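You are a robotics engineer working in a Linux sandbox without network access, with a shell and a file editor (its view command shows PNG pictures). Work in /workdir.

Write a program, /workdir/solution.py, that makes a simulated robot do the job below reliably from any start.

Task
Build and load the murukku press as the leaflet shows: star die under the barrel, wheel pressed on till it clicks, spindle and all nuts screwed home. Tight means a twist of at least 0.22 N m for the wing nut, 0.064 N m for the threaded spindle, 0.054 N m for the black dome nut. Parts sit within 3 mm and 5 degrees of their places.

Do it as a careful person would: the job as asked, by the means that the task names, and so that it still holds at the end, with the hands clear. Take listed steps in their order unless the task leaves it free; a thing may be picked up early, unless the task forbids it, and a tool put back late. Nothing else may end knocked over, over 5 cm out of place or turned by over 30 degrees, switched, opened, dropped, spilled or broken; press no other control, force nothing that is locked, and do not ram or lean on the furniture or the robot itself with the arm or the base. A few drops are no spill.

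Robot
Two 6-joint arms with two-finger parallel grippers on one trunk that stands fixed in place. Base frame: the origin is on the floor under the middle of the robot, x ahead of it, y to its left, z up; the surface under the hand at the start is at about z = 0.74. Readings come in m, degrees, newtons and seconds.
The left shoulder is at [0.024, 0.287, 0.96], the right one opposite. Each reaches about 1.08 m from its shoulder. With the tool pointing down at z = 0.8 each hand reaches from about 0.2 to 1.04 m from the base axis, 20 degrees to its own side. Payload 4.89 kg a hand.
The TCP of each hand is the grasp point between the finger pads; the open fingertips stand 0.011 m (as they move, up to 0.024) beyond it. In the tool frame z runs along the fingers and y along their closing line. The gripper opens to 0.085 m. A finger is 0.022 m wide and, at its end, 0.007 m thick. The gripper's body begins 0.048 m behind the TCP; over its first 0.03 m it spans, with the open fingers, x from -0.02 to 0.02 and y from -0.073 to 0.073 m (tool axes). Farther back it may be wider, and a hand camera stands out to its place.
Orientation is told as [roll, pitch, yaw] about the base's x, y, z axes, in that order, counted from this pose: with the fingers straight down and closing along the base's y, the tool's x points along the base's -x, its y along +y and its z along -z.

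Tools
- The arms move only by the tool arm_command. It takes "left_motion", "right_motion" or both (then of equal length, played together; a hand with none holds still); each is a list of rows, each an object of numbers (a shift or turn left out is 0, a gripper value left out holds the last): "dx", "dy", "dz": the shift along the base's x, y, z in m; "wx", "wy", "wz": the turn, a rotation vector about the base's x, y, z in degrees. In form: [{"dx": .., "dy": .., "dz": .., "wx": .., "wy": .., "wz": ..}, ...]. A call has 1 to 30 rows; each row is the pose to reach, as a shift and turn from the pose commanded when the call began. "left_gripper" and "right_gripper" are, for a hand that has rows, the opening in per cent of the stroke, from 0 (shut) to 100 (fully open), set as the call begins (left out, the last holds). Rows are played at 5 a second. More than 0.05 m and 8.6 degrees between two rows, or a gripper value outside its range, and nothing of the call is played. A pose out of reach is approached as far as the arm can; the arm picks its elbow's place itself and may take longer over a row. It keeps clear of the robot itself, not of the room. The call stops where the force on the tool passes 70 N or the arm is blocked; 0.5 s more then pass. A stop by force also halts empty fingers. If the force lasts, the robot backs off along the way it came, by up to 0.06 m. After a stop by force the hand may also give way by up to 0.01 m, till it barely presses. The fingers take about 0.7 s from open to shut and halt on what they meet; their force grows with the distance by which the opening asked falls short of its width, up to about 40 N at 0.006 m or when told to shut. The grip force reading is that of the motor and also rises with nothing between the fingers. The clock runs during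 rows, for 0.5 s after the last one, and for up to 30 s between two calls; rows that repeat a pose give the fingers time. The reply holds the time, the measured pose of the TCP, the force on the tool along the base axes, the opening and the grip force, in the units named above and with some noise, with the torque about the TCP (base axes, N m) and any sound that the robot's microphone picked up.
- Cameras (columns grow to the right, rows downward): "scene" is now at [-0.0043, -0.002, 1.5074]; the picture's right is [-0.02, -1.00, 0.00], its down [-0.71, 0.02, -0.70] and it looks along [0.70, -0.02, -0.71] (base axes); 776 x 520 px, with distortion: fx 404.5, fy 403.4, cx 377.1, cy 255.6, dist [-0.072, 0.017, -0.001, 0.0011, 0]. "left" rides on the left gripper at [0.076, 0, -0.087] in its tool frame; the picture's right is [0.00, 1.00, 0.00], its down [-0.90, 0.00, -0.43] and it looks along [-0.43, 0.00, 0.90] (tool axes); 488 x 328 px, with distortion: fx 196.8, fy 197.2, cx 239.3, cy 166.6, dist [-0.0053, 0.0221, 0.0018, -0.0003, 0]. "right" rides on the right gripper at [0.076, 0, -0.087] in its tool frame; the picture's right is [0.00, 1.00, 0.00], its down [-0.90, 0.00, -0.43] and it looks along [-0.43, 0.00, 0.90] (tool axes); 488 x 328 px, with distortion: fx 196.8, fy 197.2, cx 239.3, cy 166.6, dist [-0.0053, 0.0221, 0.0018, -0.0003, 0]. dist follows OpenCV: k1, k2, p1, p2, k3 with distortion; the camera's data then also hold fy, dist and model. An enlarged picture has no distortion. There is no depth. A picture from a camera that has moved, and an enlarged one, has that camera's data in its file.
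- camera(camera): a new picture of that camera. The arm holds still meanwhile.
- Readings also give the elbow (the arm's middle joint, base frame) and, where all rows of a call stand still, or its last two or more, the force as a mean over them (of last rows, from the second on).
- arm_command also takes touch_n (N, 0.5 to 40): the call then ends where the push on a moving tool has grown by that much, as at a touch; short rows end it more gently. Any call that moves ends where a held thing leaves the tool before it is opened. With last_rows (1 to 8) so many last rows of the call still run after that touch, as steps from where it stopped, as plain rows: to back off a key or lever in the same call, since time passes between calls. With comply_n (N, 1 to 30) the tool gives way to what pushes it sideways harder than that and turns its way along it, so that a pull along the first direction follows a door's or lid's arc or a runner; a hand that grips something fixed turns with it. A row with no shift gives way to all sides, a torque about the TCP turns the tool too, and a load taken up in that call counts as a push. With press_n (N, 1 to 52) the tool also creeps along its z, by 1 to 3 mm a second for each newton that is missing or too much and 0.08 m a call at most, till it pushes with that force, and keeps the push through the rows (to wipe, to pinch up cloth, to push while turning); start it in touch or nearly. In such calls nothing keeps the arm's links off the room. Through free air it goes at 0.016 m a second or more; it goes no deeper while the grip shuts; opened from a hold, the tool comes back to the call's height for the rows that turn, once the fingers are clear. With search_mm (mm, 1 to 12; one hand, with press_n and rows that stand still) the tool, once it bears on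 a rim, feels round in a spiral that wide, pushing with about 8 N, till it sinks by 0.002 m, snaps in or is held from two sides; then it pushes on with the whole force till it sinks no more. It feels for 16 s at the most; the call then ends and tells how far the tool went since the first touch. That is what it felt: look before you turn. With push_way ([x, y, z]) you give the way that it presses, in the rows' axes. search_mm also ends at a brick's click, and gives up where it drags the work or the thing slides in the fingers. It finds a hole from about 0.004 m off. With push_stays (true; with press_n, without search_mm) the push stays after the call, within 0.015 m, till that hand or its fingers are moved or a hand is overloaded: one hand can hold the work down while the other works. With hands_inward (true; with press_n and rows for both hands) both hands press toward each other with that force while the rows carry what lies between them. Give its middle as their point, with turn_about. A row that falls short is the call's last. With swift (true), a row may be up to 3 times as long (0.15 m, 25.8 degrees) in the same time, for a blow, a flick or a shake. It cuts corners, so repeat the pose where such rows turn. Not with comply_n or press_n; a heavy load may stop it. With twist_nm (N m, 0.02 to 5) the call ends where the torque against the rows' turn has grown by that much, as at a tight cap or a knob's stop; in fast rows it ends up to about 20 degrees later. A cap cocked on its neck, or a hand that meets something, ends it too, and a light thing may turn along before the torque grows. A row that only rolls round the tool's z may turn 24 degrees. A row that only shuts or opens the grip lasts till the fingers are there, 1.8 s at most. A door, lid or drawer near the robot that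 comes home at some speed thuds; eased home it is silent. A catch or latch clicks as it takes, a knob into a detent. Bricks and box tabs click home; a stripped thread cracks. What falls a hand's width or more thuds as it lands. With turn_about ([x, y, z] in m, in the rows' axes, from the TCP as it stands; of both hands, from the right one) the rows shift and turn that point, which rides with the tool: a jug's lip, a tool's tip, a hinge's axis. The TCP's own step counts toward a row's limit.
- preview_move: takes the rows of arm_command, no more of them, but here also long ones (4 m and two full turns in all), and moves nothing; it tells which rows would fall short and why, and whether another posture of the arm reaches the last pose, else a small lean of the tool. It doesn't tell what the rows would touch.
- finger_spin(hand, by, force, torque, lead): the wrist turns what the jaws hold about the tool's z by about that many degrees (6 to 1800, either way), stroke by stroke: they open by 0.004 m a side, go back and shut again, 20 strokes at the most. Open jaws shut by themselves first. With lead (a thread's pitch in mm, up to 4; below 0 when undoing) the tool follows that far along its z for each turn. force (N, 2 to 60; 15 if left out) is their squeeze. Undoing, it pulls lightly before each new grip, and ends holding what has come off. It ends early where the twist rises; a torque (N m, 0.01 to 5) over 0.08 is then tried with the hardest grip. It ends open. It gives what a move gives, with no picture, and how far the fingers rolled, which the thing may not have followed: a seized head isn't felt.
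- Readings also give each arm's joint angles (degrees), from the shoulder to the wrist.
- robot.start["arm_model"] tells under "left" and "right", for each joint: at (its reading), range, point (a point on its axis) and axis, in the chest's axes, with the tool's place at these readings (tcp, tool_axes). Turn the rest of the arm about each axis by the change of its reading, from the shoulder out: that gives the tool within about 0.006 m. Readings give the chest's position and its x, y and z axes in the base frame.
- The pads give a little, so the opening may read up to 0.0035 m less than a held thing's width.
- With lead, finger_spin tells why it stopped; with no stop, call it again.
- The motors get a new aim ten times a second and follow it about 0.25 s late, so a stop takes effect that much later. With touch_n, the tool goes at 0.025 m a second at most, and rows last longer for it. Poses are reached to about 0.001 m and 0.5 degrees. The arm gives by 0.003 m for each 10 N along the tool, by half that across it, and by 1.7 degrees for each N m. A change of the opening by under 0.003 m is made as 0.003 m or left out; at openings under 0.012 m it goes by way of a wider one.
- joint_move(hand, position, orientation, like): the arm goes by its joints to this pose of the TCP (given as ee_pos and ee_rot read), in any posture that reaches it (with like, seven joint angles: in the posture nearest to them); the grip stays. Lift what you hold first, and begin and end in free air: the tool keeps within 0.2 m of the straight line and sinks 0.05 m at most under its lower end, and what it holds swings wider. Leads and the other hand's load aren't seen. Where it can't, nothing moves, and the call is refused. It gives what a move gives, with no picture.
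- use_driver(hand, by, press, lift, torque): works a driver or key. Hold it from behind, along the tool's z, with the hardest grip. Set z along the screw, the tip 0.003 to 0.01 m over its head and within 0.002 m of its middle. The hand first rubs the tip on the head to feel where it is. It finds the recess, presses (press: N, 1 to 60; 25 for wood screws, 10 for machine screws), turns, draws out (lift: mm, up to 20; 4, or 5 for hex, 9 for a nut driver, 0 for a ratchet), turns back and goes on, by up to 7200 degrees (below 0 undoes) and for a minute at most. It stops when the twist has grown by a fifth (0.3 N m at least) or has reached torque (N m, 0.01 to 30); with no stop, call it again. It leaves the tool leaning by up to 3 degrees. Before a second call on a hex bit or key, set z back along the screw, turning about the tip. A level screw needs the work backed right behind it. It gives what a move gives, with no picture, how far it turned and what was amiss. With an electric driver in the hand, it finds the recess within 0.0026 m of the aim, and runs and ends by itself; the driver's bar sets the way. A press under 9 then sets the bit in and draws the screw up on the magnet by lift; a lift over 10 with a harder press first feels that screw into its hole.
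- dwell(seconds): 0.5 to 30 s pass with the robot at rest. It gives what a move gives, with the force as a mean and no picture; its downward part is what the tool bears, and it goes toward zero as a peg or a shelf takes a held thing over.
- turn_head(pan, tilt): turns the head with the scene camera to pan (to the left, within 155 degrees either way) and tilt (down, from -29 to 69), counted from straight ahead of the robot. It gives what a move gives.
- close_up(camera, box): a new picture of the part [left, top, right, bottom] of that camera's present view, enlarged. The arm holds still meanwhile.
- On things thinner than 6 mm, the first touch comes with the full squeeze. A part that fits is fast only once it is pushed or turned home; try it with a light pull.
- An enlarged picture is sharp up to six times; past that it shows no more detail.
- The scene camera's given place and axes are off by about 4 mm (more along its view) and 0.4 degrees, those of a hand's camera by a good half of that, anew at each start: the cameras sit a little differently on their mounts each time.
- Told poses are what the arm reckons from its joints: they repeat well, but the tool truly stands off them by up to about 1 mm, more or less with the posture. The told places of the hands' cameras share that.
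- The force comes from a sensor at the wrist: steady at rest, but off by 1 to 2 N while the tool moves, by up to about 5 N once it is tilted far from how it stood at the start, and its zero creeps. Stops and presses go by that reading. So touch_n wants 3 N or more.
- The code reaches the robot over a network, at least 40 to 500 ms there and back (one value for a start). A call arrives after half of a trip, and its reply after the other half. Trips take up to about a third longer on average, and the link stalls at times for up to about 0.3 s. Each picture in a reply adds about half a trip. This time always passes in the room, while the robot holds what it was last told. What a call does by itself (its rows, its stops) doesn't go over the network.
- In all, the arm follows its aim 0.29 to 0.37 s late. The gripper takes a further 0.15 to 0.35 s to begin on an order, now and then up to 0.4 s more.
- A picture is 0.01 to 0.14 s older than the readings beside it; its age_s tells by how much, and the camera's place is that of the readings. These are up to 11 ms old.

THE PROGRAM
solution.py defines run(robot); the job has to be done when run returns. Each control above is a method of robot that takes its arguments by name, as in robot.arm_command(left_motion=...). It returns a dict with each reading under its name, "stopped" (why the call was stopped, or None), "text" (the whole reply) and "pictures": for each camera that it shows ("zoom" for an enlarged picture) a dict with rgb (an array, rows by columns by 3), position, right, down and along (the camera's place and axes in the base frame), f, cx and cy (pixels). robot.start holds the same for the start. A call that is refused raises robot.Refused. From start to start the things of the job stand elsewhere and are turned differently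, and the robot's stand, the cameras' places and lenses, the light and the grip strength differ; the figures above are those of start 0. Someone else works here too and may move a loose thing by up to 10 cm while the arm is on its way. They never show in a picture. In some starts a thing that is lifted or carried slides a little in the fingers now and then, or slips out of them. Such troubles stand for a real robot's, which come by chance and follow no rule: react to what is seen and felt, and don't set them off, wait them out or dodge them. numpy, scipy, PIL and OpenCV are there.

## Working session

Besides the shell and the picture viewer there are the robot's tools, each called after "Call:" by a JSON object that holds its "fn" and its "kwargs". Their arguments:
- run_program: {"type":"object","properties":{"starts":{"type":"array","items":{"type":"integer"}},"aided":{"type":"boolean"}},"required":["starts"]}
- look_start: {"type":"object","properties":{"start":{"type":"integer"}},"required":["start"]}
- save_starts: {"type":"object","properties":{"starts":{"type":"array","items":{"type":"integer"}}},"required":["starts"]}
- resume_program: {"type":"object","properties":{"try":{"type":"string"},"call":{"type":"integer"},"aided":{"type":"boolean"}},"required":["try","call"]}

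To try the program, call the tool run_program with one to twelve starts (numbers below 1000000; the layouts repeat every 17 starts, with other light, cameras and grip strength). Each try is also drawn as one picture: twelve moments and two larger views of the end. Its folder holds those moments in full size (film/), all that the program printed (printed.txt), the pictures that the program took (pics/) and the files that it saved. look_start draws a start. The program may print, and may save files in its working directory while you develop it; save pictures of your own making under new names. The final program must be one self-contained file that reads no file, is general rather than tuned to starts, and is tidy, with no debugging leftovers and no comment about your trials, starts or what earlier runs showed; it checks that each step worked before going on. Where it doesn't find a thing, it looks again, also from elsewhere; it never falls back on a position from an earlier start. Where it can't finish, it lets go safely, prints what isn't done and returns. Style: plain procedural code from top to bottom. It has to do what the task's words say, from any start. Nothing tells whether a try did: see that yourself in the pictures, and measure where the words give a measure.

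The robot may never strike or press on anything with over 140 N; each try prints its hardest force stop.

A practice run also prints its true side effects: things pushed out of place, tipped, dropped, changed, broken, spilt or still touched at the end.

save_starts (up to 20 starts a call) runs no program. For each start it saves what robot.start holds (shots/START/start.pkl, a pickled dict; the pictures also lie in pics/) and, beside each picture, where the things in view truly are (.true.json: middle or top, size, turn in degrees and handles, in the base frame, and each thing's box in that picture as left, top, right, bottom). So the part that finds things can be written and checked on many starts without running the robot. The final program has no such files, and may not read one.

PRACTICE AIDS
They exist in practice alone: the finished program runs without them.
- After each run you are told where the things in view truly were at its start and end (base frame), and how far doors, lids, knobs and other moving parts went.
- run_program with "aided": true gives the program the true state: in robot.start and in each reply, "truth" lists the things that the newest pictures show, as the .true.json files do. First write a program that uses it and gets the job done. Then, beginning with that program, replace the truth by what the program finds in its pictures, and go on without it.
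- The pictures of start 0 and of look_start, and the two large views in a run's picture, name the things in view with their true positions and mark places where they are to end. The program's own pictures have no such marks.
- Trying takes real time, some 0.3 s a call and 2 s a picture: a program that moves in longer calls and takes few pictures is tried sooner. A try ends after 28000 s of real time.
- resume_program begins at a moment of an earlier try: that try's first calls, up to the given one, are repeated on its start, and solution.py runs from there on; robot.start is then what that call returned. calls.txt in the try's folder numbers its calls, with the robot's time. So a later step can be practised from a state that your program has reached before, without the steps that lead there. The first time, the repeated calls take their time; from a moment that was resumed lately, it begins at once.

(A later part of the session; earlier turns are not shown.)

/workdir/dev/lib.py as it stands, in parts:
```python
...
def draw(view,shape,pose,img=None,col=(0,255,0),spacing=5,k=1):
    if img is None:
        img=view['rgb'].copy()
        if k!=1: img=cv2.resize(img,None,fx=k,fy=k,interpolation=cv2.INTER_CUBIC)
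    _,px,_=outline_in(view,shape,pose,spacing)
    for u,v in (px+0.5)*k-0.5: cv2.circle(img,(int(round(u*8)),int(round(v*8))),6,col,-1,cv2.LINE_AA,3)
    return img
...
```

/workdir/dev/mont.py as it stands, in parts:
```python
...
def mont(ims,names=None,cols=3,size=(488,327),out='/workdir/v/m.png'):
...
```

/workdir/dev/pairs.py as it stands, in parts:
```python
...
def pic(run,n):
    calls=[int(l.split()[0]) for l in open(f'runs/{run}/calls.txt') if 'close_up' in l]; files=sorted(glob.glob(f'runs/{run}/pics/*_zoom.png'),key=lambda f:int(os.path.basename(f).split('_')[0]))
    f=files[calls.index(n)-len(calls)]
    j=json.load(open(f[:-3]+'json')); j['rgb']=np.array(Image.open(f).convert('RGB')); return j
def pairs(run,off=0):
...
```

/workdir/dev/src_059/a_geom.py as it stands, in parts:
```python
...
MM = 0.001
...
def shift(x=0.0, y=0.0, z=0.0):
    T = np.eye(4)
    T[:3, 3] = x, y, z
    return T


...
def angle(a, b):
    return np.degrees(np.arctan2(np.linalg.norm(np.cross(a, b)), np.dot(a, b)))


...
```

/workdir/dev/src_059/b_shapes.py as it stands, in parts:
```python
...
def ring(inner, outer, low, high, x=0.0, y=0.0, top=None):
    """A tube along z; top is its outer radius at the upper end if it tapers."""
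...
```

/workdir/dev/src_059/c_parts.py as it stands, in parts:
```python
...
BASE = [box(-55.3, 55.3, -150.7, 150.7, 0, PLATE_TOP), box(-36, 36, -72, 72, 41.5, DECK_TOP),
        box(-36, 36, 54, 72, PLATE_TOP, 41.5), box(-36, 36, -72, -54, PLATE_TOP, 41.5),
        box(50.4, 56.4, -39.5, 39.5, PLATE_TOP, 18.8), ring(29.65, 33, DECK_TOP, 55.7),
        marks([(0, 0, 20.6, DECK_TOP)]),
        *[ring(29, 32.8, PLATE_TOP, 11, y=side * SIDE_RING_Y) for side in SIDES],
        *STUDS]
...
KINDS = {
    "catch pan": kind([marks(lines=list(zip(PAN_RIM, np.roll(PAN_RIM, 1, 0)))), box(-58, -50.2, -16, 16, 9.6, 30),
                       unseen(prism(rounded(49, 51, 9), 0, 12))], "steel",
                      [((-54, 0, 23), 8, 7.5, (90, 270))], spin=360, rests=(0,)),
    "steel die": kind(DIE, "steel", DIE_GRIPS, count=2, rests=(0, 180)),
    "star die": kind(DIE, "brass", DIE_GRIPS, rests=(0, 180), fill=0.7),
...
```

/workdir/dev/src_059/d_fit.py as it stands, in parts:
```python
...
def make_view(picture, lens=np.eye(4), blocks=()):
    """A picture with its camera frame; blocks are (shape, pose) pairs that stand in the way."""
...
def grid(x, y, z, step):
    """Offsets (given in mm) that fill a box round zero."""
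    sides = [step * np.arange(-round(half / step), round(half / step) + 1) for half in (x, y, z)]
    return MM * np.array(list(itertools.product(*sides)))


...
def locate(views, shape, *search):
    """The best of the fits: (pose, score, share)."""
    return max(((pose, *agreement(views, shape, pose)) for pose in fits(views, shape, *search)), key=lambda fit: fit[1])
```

Call:
{"fn": "run_program", "kwargs": {"starts": [84,100,117,134,151,168,185,202,219,236,253,270], "aided": true}}

```text
start 84: the program ran to its end; ended at 137 s after 79 calls; force stops 0; side effects: murukku dough broken; picture: runs/060_start84/film.png
truly, at the start (base frame, m): catch pan middle [0.652, 0.391, 0.767], turned -174.0 degrees; brass star die middle [0.699, 0.031, 0.758], turned -85.0 degrees; spare steel die middle [0.674, 0.199, 0.758], turned 71.0 degrees; spare steel die middle [0.972, -0.391, 0.756], turned 66.0 degrees; brass barrel middle [0.903, 0.291, 0.783], turned -60.0 degrees; dough log middle [0.904, 0.429, 0.77], turned 171.0 degrees; piston middle [0.822, 0.418, 0.77], turned 58.0 degrees; green bridge bar middle [0.815, 0.295, 0.773], turned -90.0 degrees; pillar sleeve middle [0.915, -0.21, 0.794], turned -90.0 degrees; thick washer middle [0.835, -0.21, 0.763], turned -90.0 degrees; pillar sleeve middle [0.915, -0.265, 0.794], turned -90.0 degrees; thick washer middle [0.835, -0.265, 0.763], turned -90.0 degrees; wing nut middle [0.961, -0.05, 0.76], turned -172.0 degrees; wing nut middle [0.638, -0.268, 0.76], turned -89.0 degrees; threaded spindle middle [0.717, -0.423, 0.758], turned -1.0 degrees; red hand wheel middle [0.734, -0.283, 0.761], turned -33.0 degrees
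truly, at the end (base frame, m): catch pan middle [0.652, 0.391, 0.767], turned -174.0 degrees; brass star die middle [0.699, 0.031, 0.758], turned -85.0 degrees; spare steel die middle [0.674, 0.199, 0.758], turned 71.0 degrees; spare steel die middle [0.972, -0.391, 0.756], turned 66.0 degrees; brass barrel middle [0.903, 0.291, 0.783], turned -60.0 degrees; dough log middle [0.903, 0.428, 0.77], turned 176.0 degrees; piston middle [0.822, 0.418, 0.77], turned 58.0 degrees; green bridge bar middle [0.815, 0.295, 0.773], turned -90.0 degrees; pillar sleeve middle [0.915, -0.21, 0.794], turned -90.0 degrees; thick washer middle [0.835, -0.21, 0.763], turned -90.0 degrees; pillar sleeve middle [0.915, -0.265, 0.794], turned -90.0 degrees; thick washer middle [0.835, -0.265, 0.763], turned -90.0 degrees; wing nut middle [0.961, -0.05, 0.76], turned -172.0 degrees; wing nut middle [0.638, -0.268, 0.76], turned -89.0 degrees; threaded spindle middle [0.717, -0.423, 0.758], turned -1.0 degrees; red hand wheel middle [0.734, -0.283, 0.761], turned -33.0 degrees
e 1.6s 36.7>36.7 0.8>0.8 | f 1.7s 35.3>35.3 0.0>0.1 | g 1.5s 37.1>37.1 0.0>0.1 | a 1.5s 36.4>36.4 0.1>0.0 | b 1.5s 34.6>34.6 0.3>1.0 | d 1.7s 37.4>37.4 0.1>0.1 | i 1.7s 36.0>36.0 0.0>0.2 | c 1.5s 32.0>32.0 2.2>1.8 | c 1.5s 34.6>34.6 0.9>0.9 | i 1.7s 36.0>36.0 0.2>0.0 | f 1.7s 35.3>35.3 0.0>0.0 | d 1.7s 37.1>37.1 0.1>0.0 | g 1.6s 37.1>37.1 0.1>0.0 | b 1.5s 35.3>35.3 0.1>0.1 | a 1.4s 36.4>36.4 0.1>0.0 | e 1.8s 36.4>36.4 0.0>0.2 | d 1.7s 37.1>37.1 0.1>0.0 | i 1.8s 35.6>35.6 0.1>0.2 | c 1.7s 33.8>33.8 0.9>0.5 | g 1.5s 37.1>37.1 0.1>0.1 | e 1.8s 36.0>36.0 0.0>0.1 | b 1.5s 35.3>35.3 0.2>0.2
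y._core._exceptions._UFuncNoLoopError: ufunc 'multiply' did not contain a loop with signature matching types (dtype('<U4'), dtype('float64')) -> None

start 100: the program ran to its end; ended at 121 s after 79 calls; force stops 0; side effects: murukku dough broken; picture: runs/060_start100/film.png
truly, at the start (base frame, m): catch pan middle [0.538, 0.505, 0.767], turned -1.0 degrees; brass star die middle [0.504, 0.31, 0.758], turned -32.0 degrees; spare steel die middle [0.516, 0.207, 0.758], turned 85.0 degrees; spare steel die middle [0.586, 0.042, 0.758], turned 102.0 degrees; brass barrel middle [0.583, 0.399, 0.783], turned -130.0 degrees; dough log middle [0.804, 0.241, 0.77], turned -93.0 degrees; piston middle [0.749, 0.418, 0.77], turned 112.0 degrees; green bridge bar middle [0.665, 0.395, 0.773], turned -90.0 degrees; pillar sleeve middle [0.765, -0.11, 0.794], turned -90.0 degrees; thick washer middle [0.685, -0.11, 0.763], turned -90.0 degrees; pillar sleeve middle [0.765, -0.165, 0.794], turned -90.0 degrees; thick washer middle [0.685, -0.165, 0.763], turned -90.0 degrees; wing nut middle [0.717, -0.223, 0.76], turned 29.0 degrees; wing nut middle [0.495, -0.112, 0.76], turned 32.0 degrees; threaded spindle middle [0.814, 0.041, 0.76], turned 0.0 degrees; red hand wheel middle [0.609, -0.197, 0.761], turned -4.0 degrees
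truly, at the end (base frame, m): catch pan middle [0.538, 0.505, 0.767], turned -1.0 degrees; brass star die middle [0.504, 0.31, 0.758], turned -32.0 degrees; spare steel die middle [0.516, 0.207, 0.758], turned 85.0 degrees; spare steel die middle [0.586, 0.042, 0.758], turned 102.0 degrees; brass barrel middle [0.583, 0.399, 0.783], turned -130.0 degrees; dough log middle [0.804, 0.241, 0.77], turned -89.0 degrees; piston middle [0.749, 0.418, 0.77], turned 112.0 degrees; green bridge bar middle [0.665, 0.395, 0.773], turned -90.0 degrees; pillar sleeve middle [0.765, -0.11, 0.794], turned -90.0 degrees; thick washer middle [0.685, -0.11, 0.763], turned -90.0 degrees; pillar sleeve middle [0.765, -0.165, 0.794], turned -90.0 degrees; thick washer middle [0.685, -0.165, 0.763], turned -90.0 degrees; wing nut middle [0.717, -0.223, 0.76], turned 29.0 degrees; wing nut middle [0.495, -0.112, 0.76], turned 32.0 degrees; threaded spindle middle [0.814, 0.041, 0.76], turned 0.0 degrees; red hand wheel middle [0.609, -0.197, 0.761], turned -4.0 degrees
g 1.3s 36.1>36.1 2.1>0.9 | e 1.4s 35.7>35.7 1.5>2.0 | b 1.2s 35.2>35.2 1.7>2.4 | f 1.1s 35.2>35.2 2.1>2.1 | a 1.4s 36.3>36.3 1.3>1.3 | c 1.2s 34.5>34.5 2.7>2.8 | d 1.4s 37.5>37.5 0.3>1.0 | i 1.4s 36.1>36.3 1.5>1.2 | c 1.4s 33.6>34.0 3.1>3.5 | b 1.4s 35.2>35.2 2.1>1.6 | f 1.6s 35.2>35.2 2.6>2.1 | a 1.2s 36.3>36.3 1.4>0.9 | e 1.5s 36.8>36.8 0.2>0.8 | g 1.3s 36.8>36.8 1.1>0.9 | i 1.6s 34.7>36.3 6.3>1.8 | d 1.6s 36.8>37.3 0.0>0.9 | b 2.0s 35.2>35.7 0.0>1.2! BAD | d 1.4s 37.5>37.5 0.2>0.4 | c 1.3s 34.5>34.5 1.3>2.8 | g 1.4s 37.3>37.5 0.2>0.4 | e 1.4s 36.8>36.8 0.7>0.5 | i 2.1s 36.3>36.3 1.1>0.8
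y._core._exceptions._UFuncNoLoopError: ufunc 'multiply' did not contain a loop with signature matching types (dtype('<U4'), dtype('float64')) -> None

start 117: the program ran to its end; ended at 66 s after 37 calls; force stops 0; side effects: none; picture: runs/060_start117/film.png
truly, at the start (base frame, m): catch pan middle [0.538, 0.505, 0.767], turned -1.0 degrees; brass star die middle [0.504, 0.31, 0.758], turned -32.0 degrees; spare steel die middle [0.516, 0.207, 0.758], turned 85.0 degrees; spare steel die middle [0.586, 0.042, 0.758], turned 102.0 degrees; brass barrel middle [0.583, 0.399, 0.783], turned -130.0 degrees; dough log middle [0.804, 0.241, 0.77], turned -93.0 degrees; piston middle [0.749, 0.418, 0.77], turned 112.0 degrees; green bridge bar middle [0.665, 0.395, 0.773], turned -90.0 degrees; pillar sleeve middle [0.765, -0.11, 0.794], turned -90.0 degrees; thick washer middle [0.685, -0.11, 0.763], turned -90.0 degrees; pillar sleeve middle [0.765, -0.165, 0.794], turned -90.0 degrees; thick washer middle [0.685, -0.165, 0.763], turned -90.0 degrees; wing nut middle [0.717, -0.223, 0.76], turned 29.0 degrees; wing nut middle [0.495, -0.112, 0.76], turned 32.0 degrees; threaded spindle middle [0.814, 0.041, 0.76], turned 0.0 degrees; red hand wheel middle [0.609, -0.197, 0.761], turned -4.0 degrees
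truly, at the end (base frame, m): catch pan middle [0.538, 0.505, 0.767], turned -1.0 degrees; brass star die middle [0.504, 0.31, 0.758], turned -32.0 degrees; spare steel die middle [0.516, 0.207, 0.758], turned 85.0 degrees; spare steel die middle [0.586, 0.042, 0.758], turned 102.0 degrees; brass barrel middle [0.583, 0.399, 0.783], turned -130.0 degrees; dough log middle [0.803, 0.241, 0.77], turned -93.0 degrees; piston middle [0.749, 0.418, 0.77], turned 112.0 degrees; green bridge bar middle [0.665, 0.395, 0.773], turned -90.0 degrees; pillar sleeve middle [0.765, -0.11, 0.794], turned -90.0 degrees; thick washer middle [0.685, -0.11, 0.763], turned -90.0 degrees; pillar sleeve middle [0.765, -0.165, 0.794], turned -90.0 degrees; thick washer middle [0.685, -0.165, 0.763], turned -90.0 degrees; wing nut middle [0.717, -0.223, 0.76], turned 29.0 degrees; wing nut middle [0.495, -0.112, 0.76], turned 32.0 degrees; threaded spindle middle [0.814, 0.041, 0.76], turned 0.0 degrees; red hand wheel middle [0.609, -0.197, 0.761], turned -4.0 degrees
b 1.4s 35.3>35.3 1.8>1.4 | c 2.0s 34.7>34.7 2.4>2.6 | a 2.0s 35.7>36.0 0.0>0.7! BAD | g 1.4s 37.1>37.1 1.3>0.5 | f 1.4s 34.7>34.7 2.0>1.0 | e 1.5s 35.7>35.7 1.3>1.0 | d 1.5s 37.4>37.4 0.2>0.6 | i 1.7s 36.0>36.0 1.6>0.9 | c 2.2s 34.3>34.3 2.4>1.8! BAD | a 2.0s 41.3>36.0 1.5>0.7! BAD

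start 134: the program ran to its end; ended at 70 s after 41 calls; force stops 0; side effects: murukku dough broken; picture: runs/060_start134/film.png
truly, at the start (base frame, m): catch pan middle [0.538, 0.505, 0.767], turned -1.0 degrees; brass star die middle [0.504, 0.31, 0.758], turned -32.0 degrees; spare steel die middle [0.516, 0.207, 0.758], turned 85.0 degrees; spare steel die middle [0.586, 0.042, 0.758], turned 102.0 degrees; brass barrel middle [0.583, 0.399, 0.783], turned -130.0 degrees; dough log middle [0.804, 0.241, 0.77], turned -93.0 degrees; piston middle [0.749, 0.418, 0.77], turned 112.0 degrees; green bridge bar middle [0.665, 0.395, 0.773], turned -90.0 degrees; pillar sleeve middle [0.765, -0.11, 0.794], turned -90.0 degrees; thick washer middle [0.685, -0.11, 0.763], turned -90.0 degrees; pillar sleeve middle [0.765, -0.165, 0.794], turned -90.0 degrees; thick washer middle [0.685, -0.165, 0.763], turned -90.0 degrees; wing nut middle [0.717, -0.223, 0.76], turned 29.0 degrees; wing nut middle [0.495, -0.112, 0.76], turned 32.0 degrees; threaded spindle middle [0.814, 0.041, 0.76], turned 0.0 degrees; red hand wheel middle [0.609, -0.197, 0.761], turned -4.0 degrees
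truly, at the end (base frame, m): catch pan middle [0.538, 0.505, 0.767], turned -1.0 degrees; brass star die middle [0.504, 0.31, 0.758], turned -32.0 degrees; spare steel die middle [0.516, 0.207, 0.758], turned 85.0 degrees; spare steel die middle [0.586, 0.042, 0.758], turned 102.0 degrees; brass barrel middle [0.583, 0.399, 0.783], turned -130.0 degrees; dough log middle [0.803, 0.241, 0.77], turned -93.0 degrees; piston middle [0.749, 0.418, 0.77], turned 112.0 degrees; green bridge bar middle [0.665, 0.395, 0.773], turned -90.0 degrees; pillar sleeve middle [0.765, -0.11, 0.794], turned -90.0 degrees; thick washer middle [0.685, -0.11, 0.763], turned -90.0 degrees; pillar sleeve middle [0.765, -0.165, 0.794], turned -90.0 degrees; thick washer middle [0.685, -0.165, 0.763], turned -90.0 degrees; wing nut middle [0.717, -0.223, 0.76], turned 29.0 degrees; wing nut middle [0.495, -0.112, 0.76], turned 32.0 degrees; threaded spindle middle [0.814, 0.041, 0.76], turned 0.0 degrees; red hand wheel middle [0.609, -0.197, 0.761], turned -4.0 degrees
b 1.5s 35.3>35.3 1.6>1.8 | c 2.0s 34.1>34.4 0.0>0.7! BAD | d 1.7s 37.5>37.5 0.7>0.7 | e 1.8s 35.3>35.3 1.1>1.2 | i 1.7s 36.0>36.0 0.7>0.4 | f 1.3s 34.7>34.7 1.2>1.9 | a 1.9s 36.0>36.0 0.1>0.3! BAD | g 1.4s 37.2>37.2 0.1>0.0 | g 1.7s 37.2>37.2 0.1>0.3 | f 1.6s 35.7>35.7 1.1>0.9 | a 1.9s 36.0>36.0 0.1>0.7! BAD

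start 151: the program ran to its end; ended at 110 s after 61 calls; force stops 0; side effects: murukku dough broken; picture: runs/060_start151/film.png
truly, at the start (base frame, m): catch pan middle [0.538, 0.505, 0.767], turned -1.0 degrees; brass star die middle [0.504, 0.31, 0.758], turned -32.0 degrees; spare steel die middle [0.516, 0.207, 0.758], turned 85.0 degrees; spare steel die middle [0.586, 0.042, 0.758], turned 102.0 degrees; brass barrel middle [0.583, 0.399, 0.783], turned -130.0 degrees; dough log middle [0.804, 0.241, 0.77], turned -93.0 degrees; piston middle [0.749, 0.418, 0.77], turned 112.0 degrees; green bridge bar middle [0.665, 0.395, 0.773], turned -90.0 degrees; pillar sleeve middle [0.765, -0.11, 0.794], turned -90.0 degrees; thick washer middle [0.685, -0.11, 0.763], turned -90.0 degrees; pillar sleeve middle [0.765, -0.165, 0.794], turned -90.0 degrees; thick washer middle [0.685, -0.165, 0.763], turned -90.0 degrees; wing nut middle [0.717, -0.223, 0.76], turned 29.0 degrees; wing nut middle [0.495, -0.112, 0.76], turned 32.0 degrees; threaded spindle middle [0.814, 0.041, 0.76], turned 0.0 degrees; red hand wheel middle [0.609, -0.197, 0.761], turned -4.0 degrees
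truly, at the end (base frame, m): catch pan middle [0.538, 0.505, 0.767], turned -1.0 degrees; brass star die middle [0.504, 0.31, 0.758], turned -32.0 degrees; spare steel die middle [0.516, 0.207, 0.758], turned 85.0 degrees; spare steel die middle [0.586, 0.042, 0.758], turned 102.0 degrees; brass barrel middle [0.583, 0.399, 0.783], turned -130.0 degrees; dough log middle [0.803, 0.242, 0.77], turned -95.0 degrees; piston middle [0.749, 0.418, 0.77], turned 112.0 degrees; green bridge bar middle [0.665, 0.395, 0.773], turned -90.0 degrees; pillar sleeve middle [0.765, -0.11, 0.794], turned -90.0 degrees; thick washer middle [0.685, -0.11, 0.763], turned -90.0 degrees; pillar sleeve middle [0.765, -0.165, 0.794], turned -90.0 degrees; thick washer middle [0.685, -0.165, 0.763], turned -90.0 degrees; wing nut middle [0.717, -0.223, 0.76], turned 29.0 degrees; wing nut middle [0.495, -0.112, 0.76], turned 32.0 degrees; threaded spindle middle [0.814, 0.041, 0.76], turned 0.0 degrees; red hand wheel middle [0.609, -0.197, 0.761], turned -4.0 degrees
d 1.8s 35.7>35.7 1.8>1.6 | a 1.5s 36.0>36.0 1.1>1.3 | g 1.5s 37.1>37.1 0.9>0.5 | e 1.8s 36.4>36.4 1.3>0.7 | b 1.5s 35.4>35.4 1.8>2.0 | i 1.7s 36.4>36.4 1.7>1.3 | f 1.4s 34.3>34.3 2.4>3.5 | c 1.8s 32.3>32.3 5.5>5.6 | a 1.7s 36.0>36.4 1.6>1.1 | d 1.8s 35.7>35.7 1.3>1.4 | e 1.8s 36.0>36.0 2.4>1.7 | i 1.8s 36.4>36.4 1.4>1.2 | f 2.1s 34.7>35.4 0.1>0.5! BAD | b 2.0s 34.7>35.4 0.1>0.5! BAD | g 1.5s 37.1>37.1 0.0>0.0 | c 1.7s 32.6>32.6 3.1>2.4 | c 2.0s 34.0>34.3 0.2>1.0! BAD

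start 168: the program ran to its end; ended at 91 s after 51 calls; force stops 0; side effects: murukku dough broken; picture: runs/060_start168/film.png
truly, at the start (base frame, m): catch pan middle [0.538, 0.505, 0.767], turned -1.0 degrees; brass star die middle [0.504, 0.31, 0.758], turned -32.0 degrees; spare steel die middle [0.516, 0.207, 0.758], turned 85.0 degrees; spare steel die middle [0.586, 0.042, 0.758], turned 102.0 degrees; brass barrel middle [0.583, 0.399, 0.783], turned -130.0 degrees; dough log middle [0.804, 0.241, 0.77], turned -93.0 degrees; piston middle [0.749, 0.418, 0.77], turned 112.0 degrees; green bridge bar middle [0.665, 0.395, 0.773], turned -90.0 degrees; pillar sleeve middle [0.765, -0.11, 0.794], turned -90.0 degrees; thick washer middle [0.685, -0.11, 0.763], turned -90.0 degrees; pillar sleeve middle [0.765, -0.165, 0.794], turned -90.0 degrees; thick washer middle [0.685, -0.165, 0.763], turned -90.0 degrees; wing nut middle [0.717, -0.223, 0.76], turned 29.0 degrees; wing nut middle [0.495, -0.112, 0.76], turned 32.0 degrees; threaded spindle middle [0.814, 0.041, 0.76], turned 0.0 degrees; red hand wheel middle [0.609, -0.197, 0.761], turned -4.0 degrees
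truly, at the end (base frame, m): catch pan middle [0.538, 0.505, 0.767], turned -1.0 degrees; brass star die middle [0.504, 0.31, 0.758], turned -32.0 degrees; spare steel die middle [0.516, 0.207, 0.758], turned 85.0 degrees; spare steel die middle [0.586, 0.042, 0.758], turned 102.0 degrees; brass barrel middle [0.583, 0.399, 0.783], turned -130.0 degrees; dough log middle [0.804, 0.242, 0.77], turned -91.0 degrees; piston middle [0.749, 0.418, 0.77], turned 112.0 degrees; green bridge bar middle [0.665, 0.395, 0.773], turned -90.0 degrees; pillar sleeve middle [0.765, -0.11, 0.794], turned -90.0 degrees; thick washer middle [0.685, -0.11, 0.763], turned -90.0 degrees; pillar sleeve middle [0.765, -0.165, 0.794], turned -90.0 degrees; thick washer middle [0.685, -0.165, 0.763], turned -90.0 degrees; wing nut middle [0.717, -0.223, 0.76], turned 29.0 degrees; wing nut middle [0.495, -0.112, 0.76], turned 32.0 degrees; threaded spindle middle [0.814, 0.041, 0.76], turned 0.0 degrees; red hand wheel middle [0.609, -0.197, 0.761], turned -4.0 degrees
a 2.3s 44.0>36.4 1.4>1.1! BAD | f 1.3s 35.2>35.2 1.5>1.6 | e 1.6s 36.4>36.4 1.1>1.1 | d 1.7s 35.5>35.5 1.8>1.8 | i 1.7s 32.8>36.4 22.6>0.5 BAD | c 1.4s 33.2>33.2 4.0>2.5 | g 1.5s 37.2>37.2 1.2>0.7 | b 1.5s 34.8>34.8 1.5>1.5 | d 1.7s 37.6>37.6 0.0>0.5 | g 1.5s 38.1>38.1 1.0>1.3 | c 2.4s 34.0>34.0 2.4>2.5 | i 1.8s 36.0>36.0 0.6>0.9 | e 1.7s 36.4>36.4 1.0>1.3 | b 2.3s 34.3>34.8 0.0>0.9! BAD

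start 185: the program ran to its end; ended at 132 s after 80 calls; force stops 0; side effects: murukku dough broken; picture: runs/060_start185/film.png
truly, at the start (base frame, m): catch pan middle [0.538, 0.505, 0.767], turned -1.0 degrees; brass star die middle [0.504, 0.31, 0.758], turned -32.0 degrees; spare steel die middle [0.516, 0.207, 0.758], turned 85.0 degrees; spare steel die middle [0.586, 0.042, 0.758], turned 102.0 degrees; brass barrel middle [0.583, 0.399, 0.783], turned -130.0 degrees; dough log middle [0.804, 0.241, 0.77], turned -93.0 degrees; piston middle [0.749, 0.418, 0.77], turned 112.0 degrees; green bridge bar middle [0.665, 0.395, 0.773], turned -90.0 degrees; pillar sleeve middle [0.765, -0.11, 0.794], turned -90.0 degrees; thick washer middle [0.685, -0.11, 0.763], turned -90.0 degrees; pillar sleeve middle [0.765, -0.165, 0.794], turned -90.0 degrees; thick washer middle [0.685, -0.165, 0.763], turned -90.0 degrees; wing nut middle [0.717, -0.223, 0.76], turned 29.0 degrees; wing nut middle [0.495, -0.112, 0.76], turned 32.0 degrees; threaded spindle middle [0.814, 0.041, 0.76], turned 0.0 degrees; red hand wheel middle [0.609, -0.197, 0.761], turned -4.0 degrees
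truly, at the end (base frame, m): catch pan middle [0.538, 0.505, 0.767], turned -1.0 degrees; brass star die middle [0.504, 0.31, 0.758], turned -32.0 degrees; spare steel die middle [0.516, 0.207, 0.758], turned 85.0 degrees; spare steel die middle [0.586, 0.042, 0.758], turned 102.0 degrees; brass barrel middle [0.583, 0.399, 0.783], turned -130.0 degrees; dough log middle [0.804, 0.24, 0.77], turned -85.0 degrees; piston middle [0.749, 0.418, 0.77], turned 112.0 degrees; green bridge bar middle [0.665, 0.395, 0.773], turned -90.0 degrees; pillar sleeve middle [0.765, -0.11, 0.794], turned -90.0 degrees; thick washer middle [0.685, -0.11, 0.763], turned -90.0 degrees; pillar sleeve middle [0.765, -0.165, 0.794], turned -90.0 degrees; thick washer middle [0.685, -0.165, 0.763], turned -90.0 degrees; wing nut middle [0.717, -0.223, 0.76], turned 29.0 degrees; wing nut middle [0.495, -0.112, 0.76], turned 32.0 degrees; threaded spindle middle [0.814, 0.041, 0.76], turned 0.0 degrees; red hand wheel middle [0.609, -0.197, 0.761], turned -4.0 degrees
g 2.0s 38.3>38.3 0.0>0.0! BAD | i 1.7s 35.3>35.3 1.1>1.5 | f 1.3s 34.7>35.3 1.6>1.9 | c 2.4s 34.4>34.0 2.3>2.2 | e 1.5s 36.4>36.4 0.9>1.5 | d 1.5s 37.3>37.3 1.3>0.7 | b 1.3s 34.7>35.3 1.6>1.1 | a 1.3s 36.0>36.0 1.3>1.3 | c 1.5s 33.7>33.7 3.0>3.7 | i 2.7s 36.4>36.4 0.0>0.2! BAD | e 1.5s 36.7>36.4 0.9>1.2 | a 1.3s 34.7>34.7 1.8>1.5 | b 1.3s 35.3>35.3 1.3>0.7 | f 1.6s 35.3>35.3 0.6>1.1 | g 1.4s 37.6>37.6 0.8>0.6 | d 1.5s 37.6>37.6 1.0>0.2 | a 1.3s 36.0>36.0 0.8>0.9 | e 1.6s 36.0>36.0 0.7>1.0 | i 1.5s 36.4>36.4 0.9>1.1 | b 1.3s 34.7>34.7 1.5>1.1 | f 1.6s 34.4>34.4 1.9>1.8 | d 1.6s 37.6>37.6 0.6>1.2
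y._core._exceptions._UFuncNoLoopError: ufunc 'multiply' did not contain a loop with signature matching types (dtype('<U4'), dtype('float64')) -> None

start 202: the program ran to its end; ended at 52 s after 25 calls; force stops 0; side effects: none; picture: runs/060_start202/film.png
truly, at the start (base frame, m): catch pan middle [0.538, 0.505, 0.767], turned -1.0 degrees; brass star die middle [0.504, 0.31, 0.758], turned -32.0 degrees; spare steel die middle [0.516, 0.207, 0.758], turned 85.0 degrees; spare steel die middle [0.586, 0.042, 0.758], turned 102.0 degrees; brass barrel middle [0.583, 0.399, 0.783], turned -130.0 degrees; dough log middle [0.804, 0.241, 0.77], turned -93.0 degrees; piston middle [0.749, 0.418, 0.77], turned 112.0 degrees; green bridge bar middle [0.665, 0.395, 0.773], turned -90.0 degrees; pillar sleeve middle [0.765, -0.11, 0.794], turned -90.0 degrees; thick washer middle [0.685, -0.11, 0.763], turned -90.0 degrees; pillar sleeve middle [0.765, -0.165, 0.794], turned -90.0 degrees; thick washer middle [0.685, -0.165, 0.763], turned -90.0 degrees; wing nut middle [0.717, -0.223, 0.76], turned 29.0 degrees; wing nut middle [0.495, -0.112, 0.76], turned 32.0 degrees; threaded spindle middle [0.814, 0.041, 0.76], turned 0.0 degrees; red hand wheel middle [0.609, -0.197, 0.761], turned -4.0 degrees
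truly, at the end (base frame, m): catch pan middle [0.538, 0.505, 0.767], turned -1.0 degrees; brass star die middle [0.504, 0.31, 0.758], turned -32.0 degrees; spare steel die middle [0.516, 0.207, 0.758], turned 85.0 degrees; spare steel die middle [0.586, 0.042, 0.758], turned 102.0 degrees; brass barrel middle [0.583, 0.399, 0.783], turned -130.0 degrees; dough log middle [0.804, 0.241, 0.77], turned -94.0 degrees; piston middle [0.749, 0.418, 0.77], turned 112.0 degrees; green bridge bar middle [0.665, 0.395, 0.773], turned -90.0 degrees; pillar sleeve middle [0.765, -0.11, 0.794], turned -90.0 degrees; thick washer middle [0.685, -0.11, 0.763], turned -90.0 degrees; pillar sleeve middle [0.765, -0.165, 0.794], turned -90.0 degrees; thick washer middle [0.685, -0.165, 0.763], turned -90.0 degrees; wing nut middle [0.717, -0.223, 0.76], turned 29.0 degrees; wing nut middle [0.495, -0.112, 0.76], turned 32.0 degrees; threaded spindle middle [0.814, 0.041, 0.76], turned 0.0 degrees; red hand wheel middle [0.609, -0.197, 0.761], turned -4.0 degrees
g 2.2s 38.5>37.4 0.8>0.5! BAD | a 2.5s 32.6>36.3 16.0>0.5! BAD | d 1.8s 37.7>37.7 0.9>1.3 | c 1.7s 34.4>34.4 2.1>2.9 | e 1.9s 36.6>36.6 0.9>0.7 | f 1.9s 29.2>35.2 10.3>0.5 BAD

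start 219: the program ran to its end; ended at 129 s after 78 calls; force stops 0; side effects: murukku dough broken; picture: runs/060_start219/film.png
truly, at the start (base frame, m): catch pan middle [0.538, 0.505, 0.767], turned -1.0 degrees; brass star die middle [0.504, 0.31, 0.758], turned -32.0 degrees; spare steel die middle [0.516, 0.207, 0.758], turned 85.0 degrees; spare steel die middle [0.586, 0.042, 0.758], turned 102.0 degrees; brass barrel middle [0.583, 0.399, 0.783], turned -130.0 degrees; dough log middle [0.804, 0.241, 0.77], turned -93.0 degrees; piston middle [0.749, 0.418, 0.77], turned 112.0 degrees; green bridge bar middle [0.665, 0.395, 0.773], turned -90.0 degrees; pillar sleeve middle [0.765, -0.11, 0.794], turned -90.0 degrees; thick washer middle [0.685, -0.11, 0.763], turned -90.0 degrees; pillar sleeve middle [0.765, -0.165, 0.794], turned -90.0 degrees; thick washer middle [0.685, -0.165, 0.763], turned -90.0 degrees; wing nut middle [0.717, -0.223, 0.76], turned 29.0 degrees; wing nut middle [0.495, -0.112, 0.76], turned 32.0 degrees; threaded spindle middle [0.814, 0.041, 0.76], turned 0.0 degrees; red hand wheel middle [0.609, -0.197, 0.761], turned -4.0 degrees
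truly, at the end (base frame, m): catch pan middle [0.538, 0.505, 0.767], turned -1.0 degrees; brass star die middle [0.504, 0.31, 0.758], turned -32.0 degrees; spare steel die middle [0.516, 0.207, 0.758], turned 85.0 degrees; spare steel die middle [0.586, 0.042, 0.758], turned 102.0 degrees; brass barrel middle [0.583, 0.399, 0.783], turned -130.0 degrees; dough log middle [0.804, 0.241, 0.77], turned -92.0 degrees; piston middle [0.749, 0.418, 0.77], turned 112.0 degrees; green bridge bar middle [0.665, 0.395, 0.773], turned -90.0 degrees; pillar sleeve middle [0.765, -0.11, 0.794], turned -90.0 degrees; thick washer middle [0.685, -0.11, 0.763], turned -90.0 degrees; pillar sleeve middle [0.765, -0.165, 0.794], turned -90.0 degrees; thick washer middle [0.685, -0.165, 0.763], turned -90.0 degrees; wing nut middle [0.717, -0.223, 0.76], turned 29.0 degrees; wing nut middle [0.495, -0.112, 0.76], turned 32.0 degrees; threaded spindle middle [0.814, 0.041, 0.76], turned 0.0 degrees; red hand wheel middle [0.609, -0.197, 0.761], turned -4.0 degrees
g 1.3s 35.9>35.9 1.2>1.7 | d 1.6s 37.1>37.1 0.6>1.2 | b 2.0s 35.1>35.1 0.1>0.1! BAD | e 1.6s 36.3>36.3 1.1>0.5 | a 1.3s 36.3>36.3 0.2>0.4 | c 1.5s 33.9>33.9 1.7>2.2 | i 2.2s 35.9>35.9 0.6>0.5 BAD | f 1.2s 33.9>33.9 2.5>2.5 | i 2.2s 35.9>35.9 0.9>0.5 | e 1.6s 36.3>36.3 0.6>0.8 | c 1.3s 33.9>33.9 1.7>2.7 | a 1.3s 35.9>35.9 1.1>1.1 | f 1.5s 35.1>35.1 0.5>1.0 | b 1.6s 34.3>34.3 2.2>1.7 | g 1.3s 37.4>37.1 0.6>0.0 | d 1.6s 37.4>37.4 1.3>0.8 | f 1.5s 34.3>34.3 1.9>2.0 | b 1.3s 34.7>34.7 1.2>1.3 | a 1.4s 35.9>35.9 0.4>0.8 | g 1.3s 37.1>37.1 0.3>0.7 | i 1.6s 36.3>36.3 0.3>1.1 | c 1.3s 33.9>33.9 2.3>1.8
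y._core._exceptions._UFuncNoLoopError: ufunc 'multiply' did not contain a loop with signature matching types (dtype('<U4'), dtype('float64')) -> None

start 236: the program ran to its end; ended at 154 s after 80 calls; force stops 0; side effects: murukku dough broken; picture: runs/060_start236/film.png
truly, at the start (base frame, m): catch pan middle [0.538, 0.505, 0.767], turned -1.0 degrees; brass star die middle [0.504, 0.31, 0.758], turned -32.0 degrees; spare steel die middle [0.516, 0.207, 0.758], turned 85.0 degrees; spare steel die middle [0.586, 0.042, 0.758], turned 102.0 degrees; brass barrel middle [0.583, 0.399, 0.783], turned -130.0 degrees; dough log middle [0.804, 0.241, 0.77], turned -93.0 degrees; piston middle [0.749, 0.418, 0.77], turned 112.0 degrees; green bridge bar middle [0.665, 0.395, 0.773], turned -90.0 degrees; pillar sleeve middle [0.765, -0.11, 0.794], turned -90.0 degrees; thick washer middle [0.685, -0.11, 0.763], turned -90.0 degrees; pillar sleeve middle [0.765, -0.165, 0.794], turned -90.0 degrees; thick washer middle [0.685, -0.165, 0.763], turned -90.0 degrees; wing nut middle [0.717, -0.223, 0.76], turned 29.0 degrees; wing nut middle [0.495, -0.112, 0.76], turned 32.0 degrees; threaded spindle middle [0.814, 0.041, 0.76], turned 0.0 degrees; red hand wheel middle [0.609, -0.197, 0.761], turned -4.0 degrees
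truly, at the end (base frame, m): catch pan middle [0.538, 0.505, 0.767], turned -1.0 degrees; brass star die middle [0.504, 0.31, 0.758], turned -32.0 degrees; spare steel die middle [0.516, 0.207, 0.758], turned 85.0 degrees; spare steel die middle [0.586, 0.042, 0.758], turned 102.0 degrees; brass barrel middle [0.583, 0.399, 0.783], turned -130.0 degrees; dough log middle [0.803, 0.24, 0.77], turned -81.0 degrees; piston middle [0.749, 0.418, 0.77], turned 112.0 degrees; green bridge bar middle [0.665, 0.395, 0.773], turned -90.0 degrees; pillar sleeve middle [0.765, -0.11, 0.794], turned -90.0 degrees; thick washer middle [0.685, -0.11, 0.763], turned -90.0 degrees; pillar sleeve middle [0.765, -0.165, 0.794], turned -90.0 degrees; thick washer middle [0.685, -0.165, 0.763], turned -90.0 degrees; wing nut middle [0.717, -0.223, 0.76], turned 29.0 degrees; wing nut middle [0.495, -0.112, 0.76], turned 32.0 degrees; threaded spindle middle [0.814, 0.041, 0.76], turned 0.0 degrees; red hand wheel middle [0.609, -0.197, 0.761], turned -4.0 degrees
d 1.9s 35.5>35.5 2.1>1.6 | e 2.0s 36.7>36.7 1.3>1.2 | c 2.0s 34.3>34.3 2.8>3.1 | f 1.6s 35.5>35.5 1.6>1.3 | i 1.9s 35.9>35.9 1.8>1.7 | a 1.6s 36.3>36.3 1.1>1.2 | g 1.7s 37.4>37.4 0.6>0.5 | b 1.7s 35.1>35.1 2.2>2.2 | g 1.7s 37.1>37.1 0.6>0.5 | c 2.7s 34.3>34.3 2.7>2.8! BAD | a 1.5s 36.3>36.3 1.3>0.9 | f 1.7s 35.1>35.1 2.1>2.3 | i 1.8s 36.3>36.3 1.5>1.5 | d 1.9s 35.5>35.5 1.0>1.4 | b 1.6s 35.1>35.1 1.9>2.3 | e 1.9s 36.3>36.3 1.3>1.0 | a 1.7s 36.3>36.3 1.1>0.6 | i 2.0s 36.3>36.3 1.5>1.4 | f 1.7s 35.9>35.9 1.6>1.1 | d 1.9s 36.7>36.7 0.8>0.9 | c 1.8s 34.3>34.3 1.6>2.9 | e 1.8s 36.3>36.3 1.1>1.0
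y._core._exceptions._UFuncNoLoopError: ufunc 'multiply' did not contain a loop with signature matching types (dtype('<U4'), dtype('float64')) -> None

start 253: the program ran to its end; ended at 129 s after 79 calls; force stops 0; side effects: murukku dough broken; picture: runs/060_start253/film.png
truly, at the start (base frame, m): catch pan middle [0.538, 0.505, 0.767], turned -1.0 degrees; brass star die middle [0.504, 0.31, 0.758], turned -32.0 degrees; spare steel die middle [0.516, 0.207, 0.758], turned 85.0 degrees; spare steel die middle [0.586, 0.042, 0.758], turned 102.0 degrees; brass barrel middle [0.583, 0.399, 0.783], turned -130.0 degrees; dough log middle [0.804, 0.241, 0.77], turned -93.0 degrees; piston middle [0.749, 0.418, 0.77], turned 112.0 degrees; green bridge bar middle [0.665, 0.395, 0.773], turned -90.0 degrees; pillar sleeve middle [0.765, -0.11, 0.794], turned -90.0 degrees; thick washer middle [0.685, -0.11, 0.763], turned -90.0 degrees; pillar sleeve middle [0.765, -0.165, 0.794], turned -90.0 degrees; thick washer middle [0.685, -0.165, 0.763], turned -90.0 degrees; wing nut middle [0.717, -0.223, 0.76], turned 29.0 degrees; wing nut middle [0.495, -0.112, 0.76], turned 32.0 degrees; threaded spindle middle [0.814, 0.041, 0.76], turned 0.0 degrees; red hand wheel middle [0.609, -0.197, 0.761], turned -4.0 degrees
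truly, at the end (base frame, m): catch pan middle [0.538, 0.505, 0.767], turned -1.0 degrees; brass star die middle [0.504, 0.31, 0.758], turned -32.0 degrees; spare steel die middle [0.516, 0.207, 0.758], turned 85.0 degrees; spare steel die middle [0.586, 0.042, 0.758], turned 102.0 degrees; brass barrel middle [0.583, 0.399, 0.783], turned -130.0 degrees; dough log middle [0.803, 0.242, 0.77], turned -91.0 degrees; piston middle [0.749, 0.418, 0.77], turned 112.0 degrees; green bridge bar middle [0.665, 0.395, 0.773], turned -90.0 degrees; pillar sleeve middle [0.765, -0.11, 0.794], turned -90.0 degrees; thick washer middle [0.685, -0.11, 0.763], turned -90.0 degrees; pillar sleeve middle [0.765, -0.165, 0.794], turned -90.0 degrees; thick washer middle [0.685, -0.165, 0.763], turned -90.0 degrees; wing nut middle [0.717, -0.223, 0.76], turned 29.0 degrees; wing nut middle [0.495, -0.112, 0.76], turned 32.0 degrees; threaded spindle middle [0.814, 0.041, 0.76], turned 0.0 degrees; red hand wheel middle [0.609, -0.197, 0.761], turned -4.0 degrees
f 1.2s 34.4>34.4 2.5>2.9 | i 1.5s 35.9>35.9 1.1>1.4 | c 2.0s 34.0>34.0 0.2>0.4! BAD | g 1.3s 37.2>37.2 0.3>0.3 | a 2.0s 35.9>35.9 0.1>1.2! BAD | b 1.5s 34.0>34.0 1.4>1.6 | e 1.6s 36.3>35.9 0.7>0.9 | d 1.5s 37.2>37.2 0.4>0.0 | b 1.3s 34.0>34.0 1.6>1.4 | d 1.5s 37.2>37.2 0.4>0.5 | c 1.5s 33.6>33.6 2.2>1.8 | a 1.3s 36.7>36.7 0.3>1.2 | e 1.5s 36.7>36.7 0.9>0.2 | f 1.5s 35.3>35.3 1.0>1.0 | g 1.4s 37.2>37.2 0.7>0.4 | i 1.5s 36.3>36.3 0.6>0.8 | a 1.3s 36.7>36.7 1.1>0.6 | b 1.3s 35.3>35.3 0.8>0.5 | g 1.3s 36.7>36.7 0.0>0.0 | d 1.5s 36.7>36.7 0.0>0.0 | f 1.5s 35.3>35.3 0.3>1.3 | i 2.1s 36.7>36.7 0.6>0.4
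y._core._exceptions._UFuncNoLoopError: ufunc 'multiply' did not contain a loop with signature matching types (dtype('<U4'), dtype('float64')) -> None

start 270: the program ran to its end; ended at 144 s after 78 calls; force stops 0; side effects: murukku dough broken; picture: runs/060_start270/film.png
truly, at the start (base frame, m): catch pan middle [0.538, 0.505, 0.767], turned -1.0 degrees; brass star die middle [0.504, 0.31, 0.758], turned -32.0 degrees; spare steel die middle [0.516, 0.207, 0.758], turned 85.0 degrees; spare steel die middle [0.586, 0.042, 0.758], turned 102.0 degrees; brass barrel middle [0.583, 0.399, 0.783], turned -130.0 degrees; dough log middle [0.804, 0.241, 0.77], turned -93.0 degrees; piston middle [0.749, 0.418, 0.77], turned 112.0 degrees; green bridge bar middle [0.665, 0.395, 0.773], turned -90.0 degrees; pillar sleeve middle [0.765, -0.11, 0.794], turned -90.0 degrees; thick washer middle [0.685, -0.11, 0.763], turned -90.0 degrees; pillar sleeve middle [0.765, -0.165, 0.794], turned -90.0 degrees; thick washer middle [0.685, -0.165, 0.763], turned -90.0 degrees; wing nut middle [0.717, -0.223, 0.76], turned 29.0 degrees; wing nut middle [0.495, -0.112, 0.76], turned 32.0 degrees; threaded spindle middle [0.814, 0.041, 0.76], turned 0.0 degrees; red hand wheel middle [0.609, -0.197, 0.761], turned -4.0 degrees
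truly, at the end (base frame, m): catch pan middle [0.538, 0.505, 0.767], turned -1.0 degrees; brass star die middle [0.504, 0.31, 0.758], turned -32.0 degrees; spare steel die middle [0.516, 0.207, 0.758], turned 85.0 degrees; spare steel die middle [0.586, 0.042, 0.758], turned 102.0 degrees; brass barrel middle [0.583, 0.399, 0.783], turned -130.0 degrees; dough log middle [0.804, 0.241, 0.77], turned -93.0 degrees; piston middle [0.749, 0.418, 0.77], turned 112.0 degrees; green bridge bar middle [0.665, 0.395, 0.773], turned -90.0 degrees; pillar sleeve middle [0.765, -0.11, 0.794], turned -90.0 degrees; thick washer middle [0.685, -0.11, 0.763], turned -90.0 degrees; pillar sleeve middle [0.765, -0.165, 0.794], turned -90.0 degrees; thick washer middle [0.685, -0.165, 0.763], turned -90.0 degrees; wing nut middle [0.717, -0.223, 0.76], turned 29.0 degrees; wing nut middle [0.495, -0.112, 0.76], turned 32.0 degrees; threaded spindle middle [0.814, 0.041, 0.76], turned 0.0 degrees; red hand wheel middle [0.609, -0.197, 0.761], turned -4.0 degrees
g 1.8s 36.1>36.1 1.7>2.2 | b 1.6s 35.0>35.0 2.6>2.2 | f 2.1s 35.0>35.3 0.0>0.4! BAD | e 1.9s 36.5>36.5 0.9>1.0 | c 1.5s 33.8>33.8 2.5>2.8 | i 1.7s 36.5>36.5 0.7>0.9 | d 1.8s 37.2>37.6 0.4>0.6 | a 1.8s 35.3>35.3 1.6>1.8 | e 1.9s 36.5>36.5 0.6>0.9 | g 1.6s 37.6>37.6 0.4>0.8 | d 1.8s 37.6>37.6 0.4>0.4 | c 1.7s 34.6>34.6 1.9>2.3 | b 1.8s 34.6>34.6 2.6>2.2 | i 1.8s 35.3>35.3 1.8>1.2 | a 2.1s 36.5>36.5 0.7>0.7 | f 2.1s 35.7>36.1 0.0>0.4! BAD | d 1.9s 36.9>36.9 0.1>0.6 | e 1.8s 36.1>36.1 1.1>1.1 | g 1.6s 37.6>37.6 0.9>1.1 | a 1.8s 35.0>35.0 1.2>1.5 | c 1.8s 34.6>34.6 1.6>1.6 | b 2.4s 35.3>35.3 0.0>0.2! BAD
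```

```bash
cd /workdir && cat > dev/x8.py <<'E'
exec(open('/workdir/dev/pairs.py').read().split('def pairs')[0])
ims=[]
for run,b,side,ns in (('059_start74',(.855,-.05),1,(329,331)),('059_start74',(.855,-.05),1,(333,335)),('059_start71',(.755,0),-1,(335,337)),('059_start71',(.755,0),1,(314,316))):
    base=shift(*b,0.752); br=base@shift(z=0.136); W=KINDS['washer']; B=KINDS['bridge']
    vs=[make_view(pic(run,n)) for n in ns]; want=base@shift(0,side*0.058,0.148)
    shape=B.shape+[ring(4.8,9.95,12.4,14.4,y=side*58),ring(0,3.8,14,24.2,y=side*58)]
    for v in vs:
        p,_,sh=locate([v],shape,[br],grid(6,6,0,0.5),0.5*MM,1,(2,2,0.01,0.01,0.01,0.01)); v['eye']=br@inverse(p)@v['eye']; v['blocks']=[(BASE,base),(B.shape,br)]
    rng=np.random.default_rng(0)
    for i in range(6):
        e=rng.normal(size=3)*0.7*MM*(i>0); w=shift(*e)@want
        pose,_,share=locate(vs,W.shape,[w],grid(4,4,4,0.7),0.7*MM,1,(2,2,2,3,3,3))
        print(run,ns,f'{share:.2f}',((pose-want)[:3,3]/MM).round(1),round(angle(pose[:3,2],Z),1))
    ims+=[draw(v,W.shape,pose) for v in vs]
mont(ims,list(range(len(ims))),cols=4,size=(480,322))
E
python3 dev/x8.py; grep -n "def locate" -A48 src/d_fit.py
```

```text
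059_start74 (329, 331) 0.69 [-0.5 -0.   0. ] 1.6
059_start74 (329, 331) 0.62 [-0.3 -0.1 -0.2] 1.0
059_start74 (329, 331) 0.69 [-0.5 -0.   0.1] 1.8
059_start74 (329, 331) 0.67 [-0.5 -0.2  0.8] 0.5
059_start74 (329, 331) 0.70 [-0.5 -0.1  0.1] 1.8
059_start74 (329, 331) 0.71 [-0.9 -0.2  0.9] 2.7
059_start74 (333, 335) 0.71 [-0.3 -0.1  0.3] 1.1
059_start74 (333, 335) 0.70 [-0.4 -0.  -0.1] 1.6
059_start74 (333, 335) 0.71 [-0.4 -0.1  0.3] 1.1
059_start74 (333, 335) 0.67 [ 0.2  0.  -1.1] 1.1
059_start74 (333, 335) 0.71 [-0.4 -0.  -0.1] 1.7
059_start74 (333, 335) 0.65 [-0.2 -0.  -0.3] 1.2
059_start71 (335, 337) 0.71 [-0.8 -0.3  0.2] 2.2
059_start71 (335, 337) 0.71 [-0.8 -0.3  0.1] 2.4
059_start71 (335, 337) 0.71 [-0.8 -0.3  0.1] 2.3
059_start71 (335, 337) 0.70 [-0.8 -0.3 -0.2] 0.5
059_start71 (335, 337) 0.71 [-0.8 -0.3  0.2] 2.3
059_start71 (335, 337) 0.71 [-0.8 -0.3  0. ] 2.5
059_start71 (314, 316) 0.73 [-0.5 -0.1  0.9] 1.1
059_start71 (314, 316) 0.74 [-0.5 -0.1  0.9] 1.1
059_start71 (314, 316) 0.73 [-0.5 -0.1  0.8] 1.1
059_start71 (314, 316) 0.71 [-0.6 -0.   1.5] 1.0
059_start71 (314, 316) 0.74 [-0.5 -0.1  0.9] 1.2
059_start71 (314, 316) 0.73 [-0.6 -0.   1.3] 1.2
189:def locate(views, shape, *search):
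190-    """The best of the fits: (pose, score, share)."""
191-    return max(((pose, *agreement(views, shape, pose)) for pose in fits(views, shape, *search)), key=lambda fit: fit[1])
192-
193-
```

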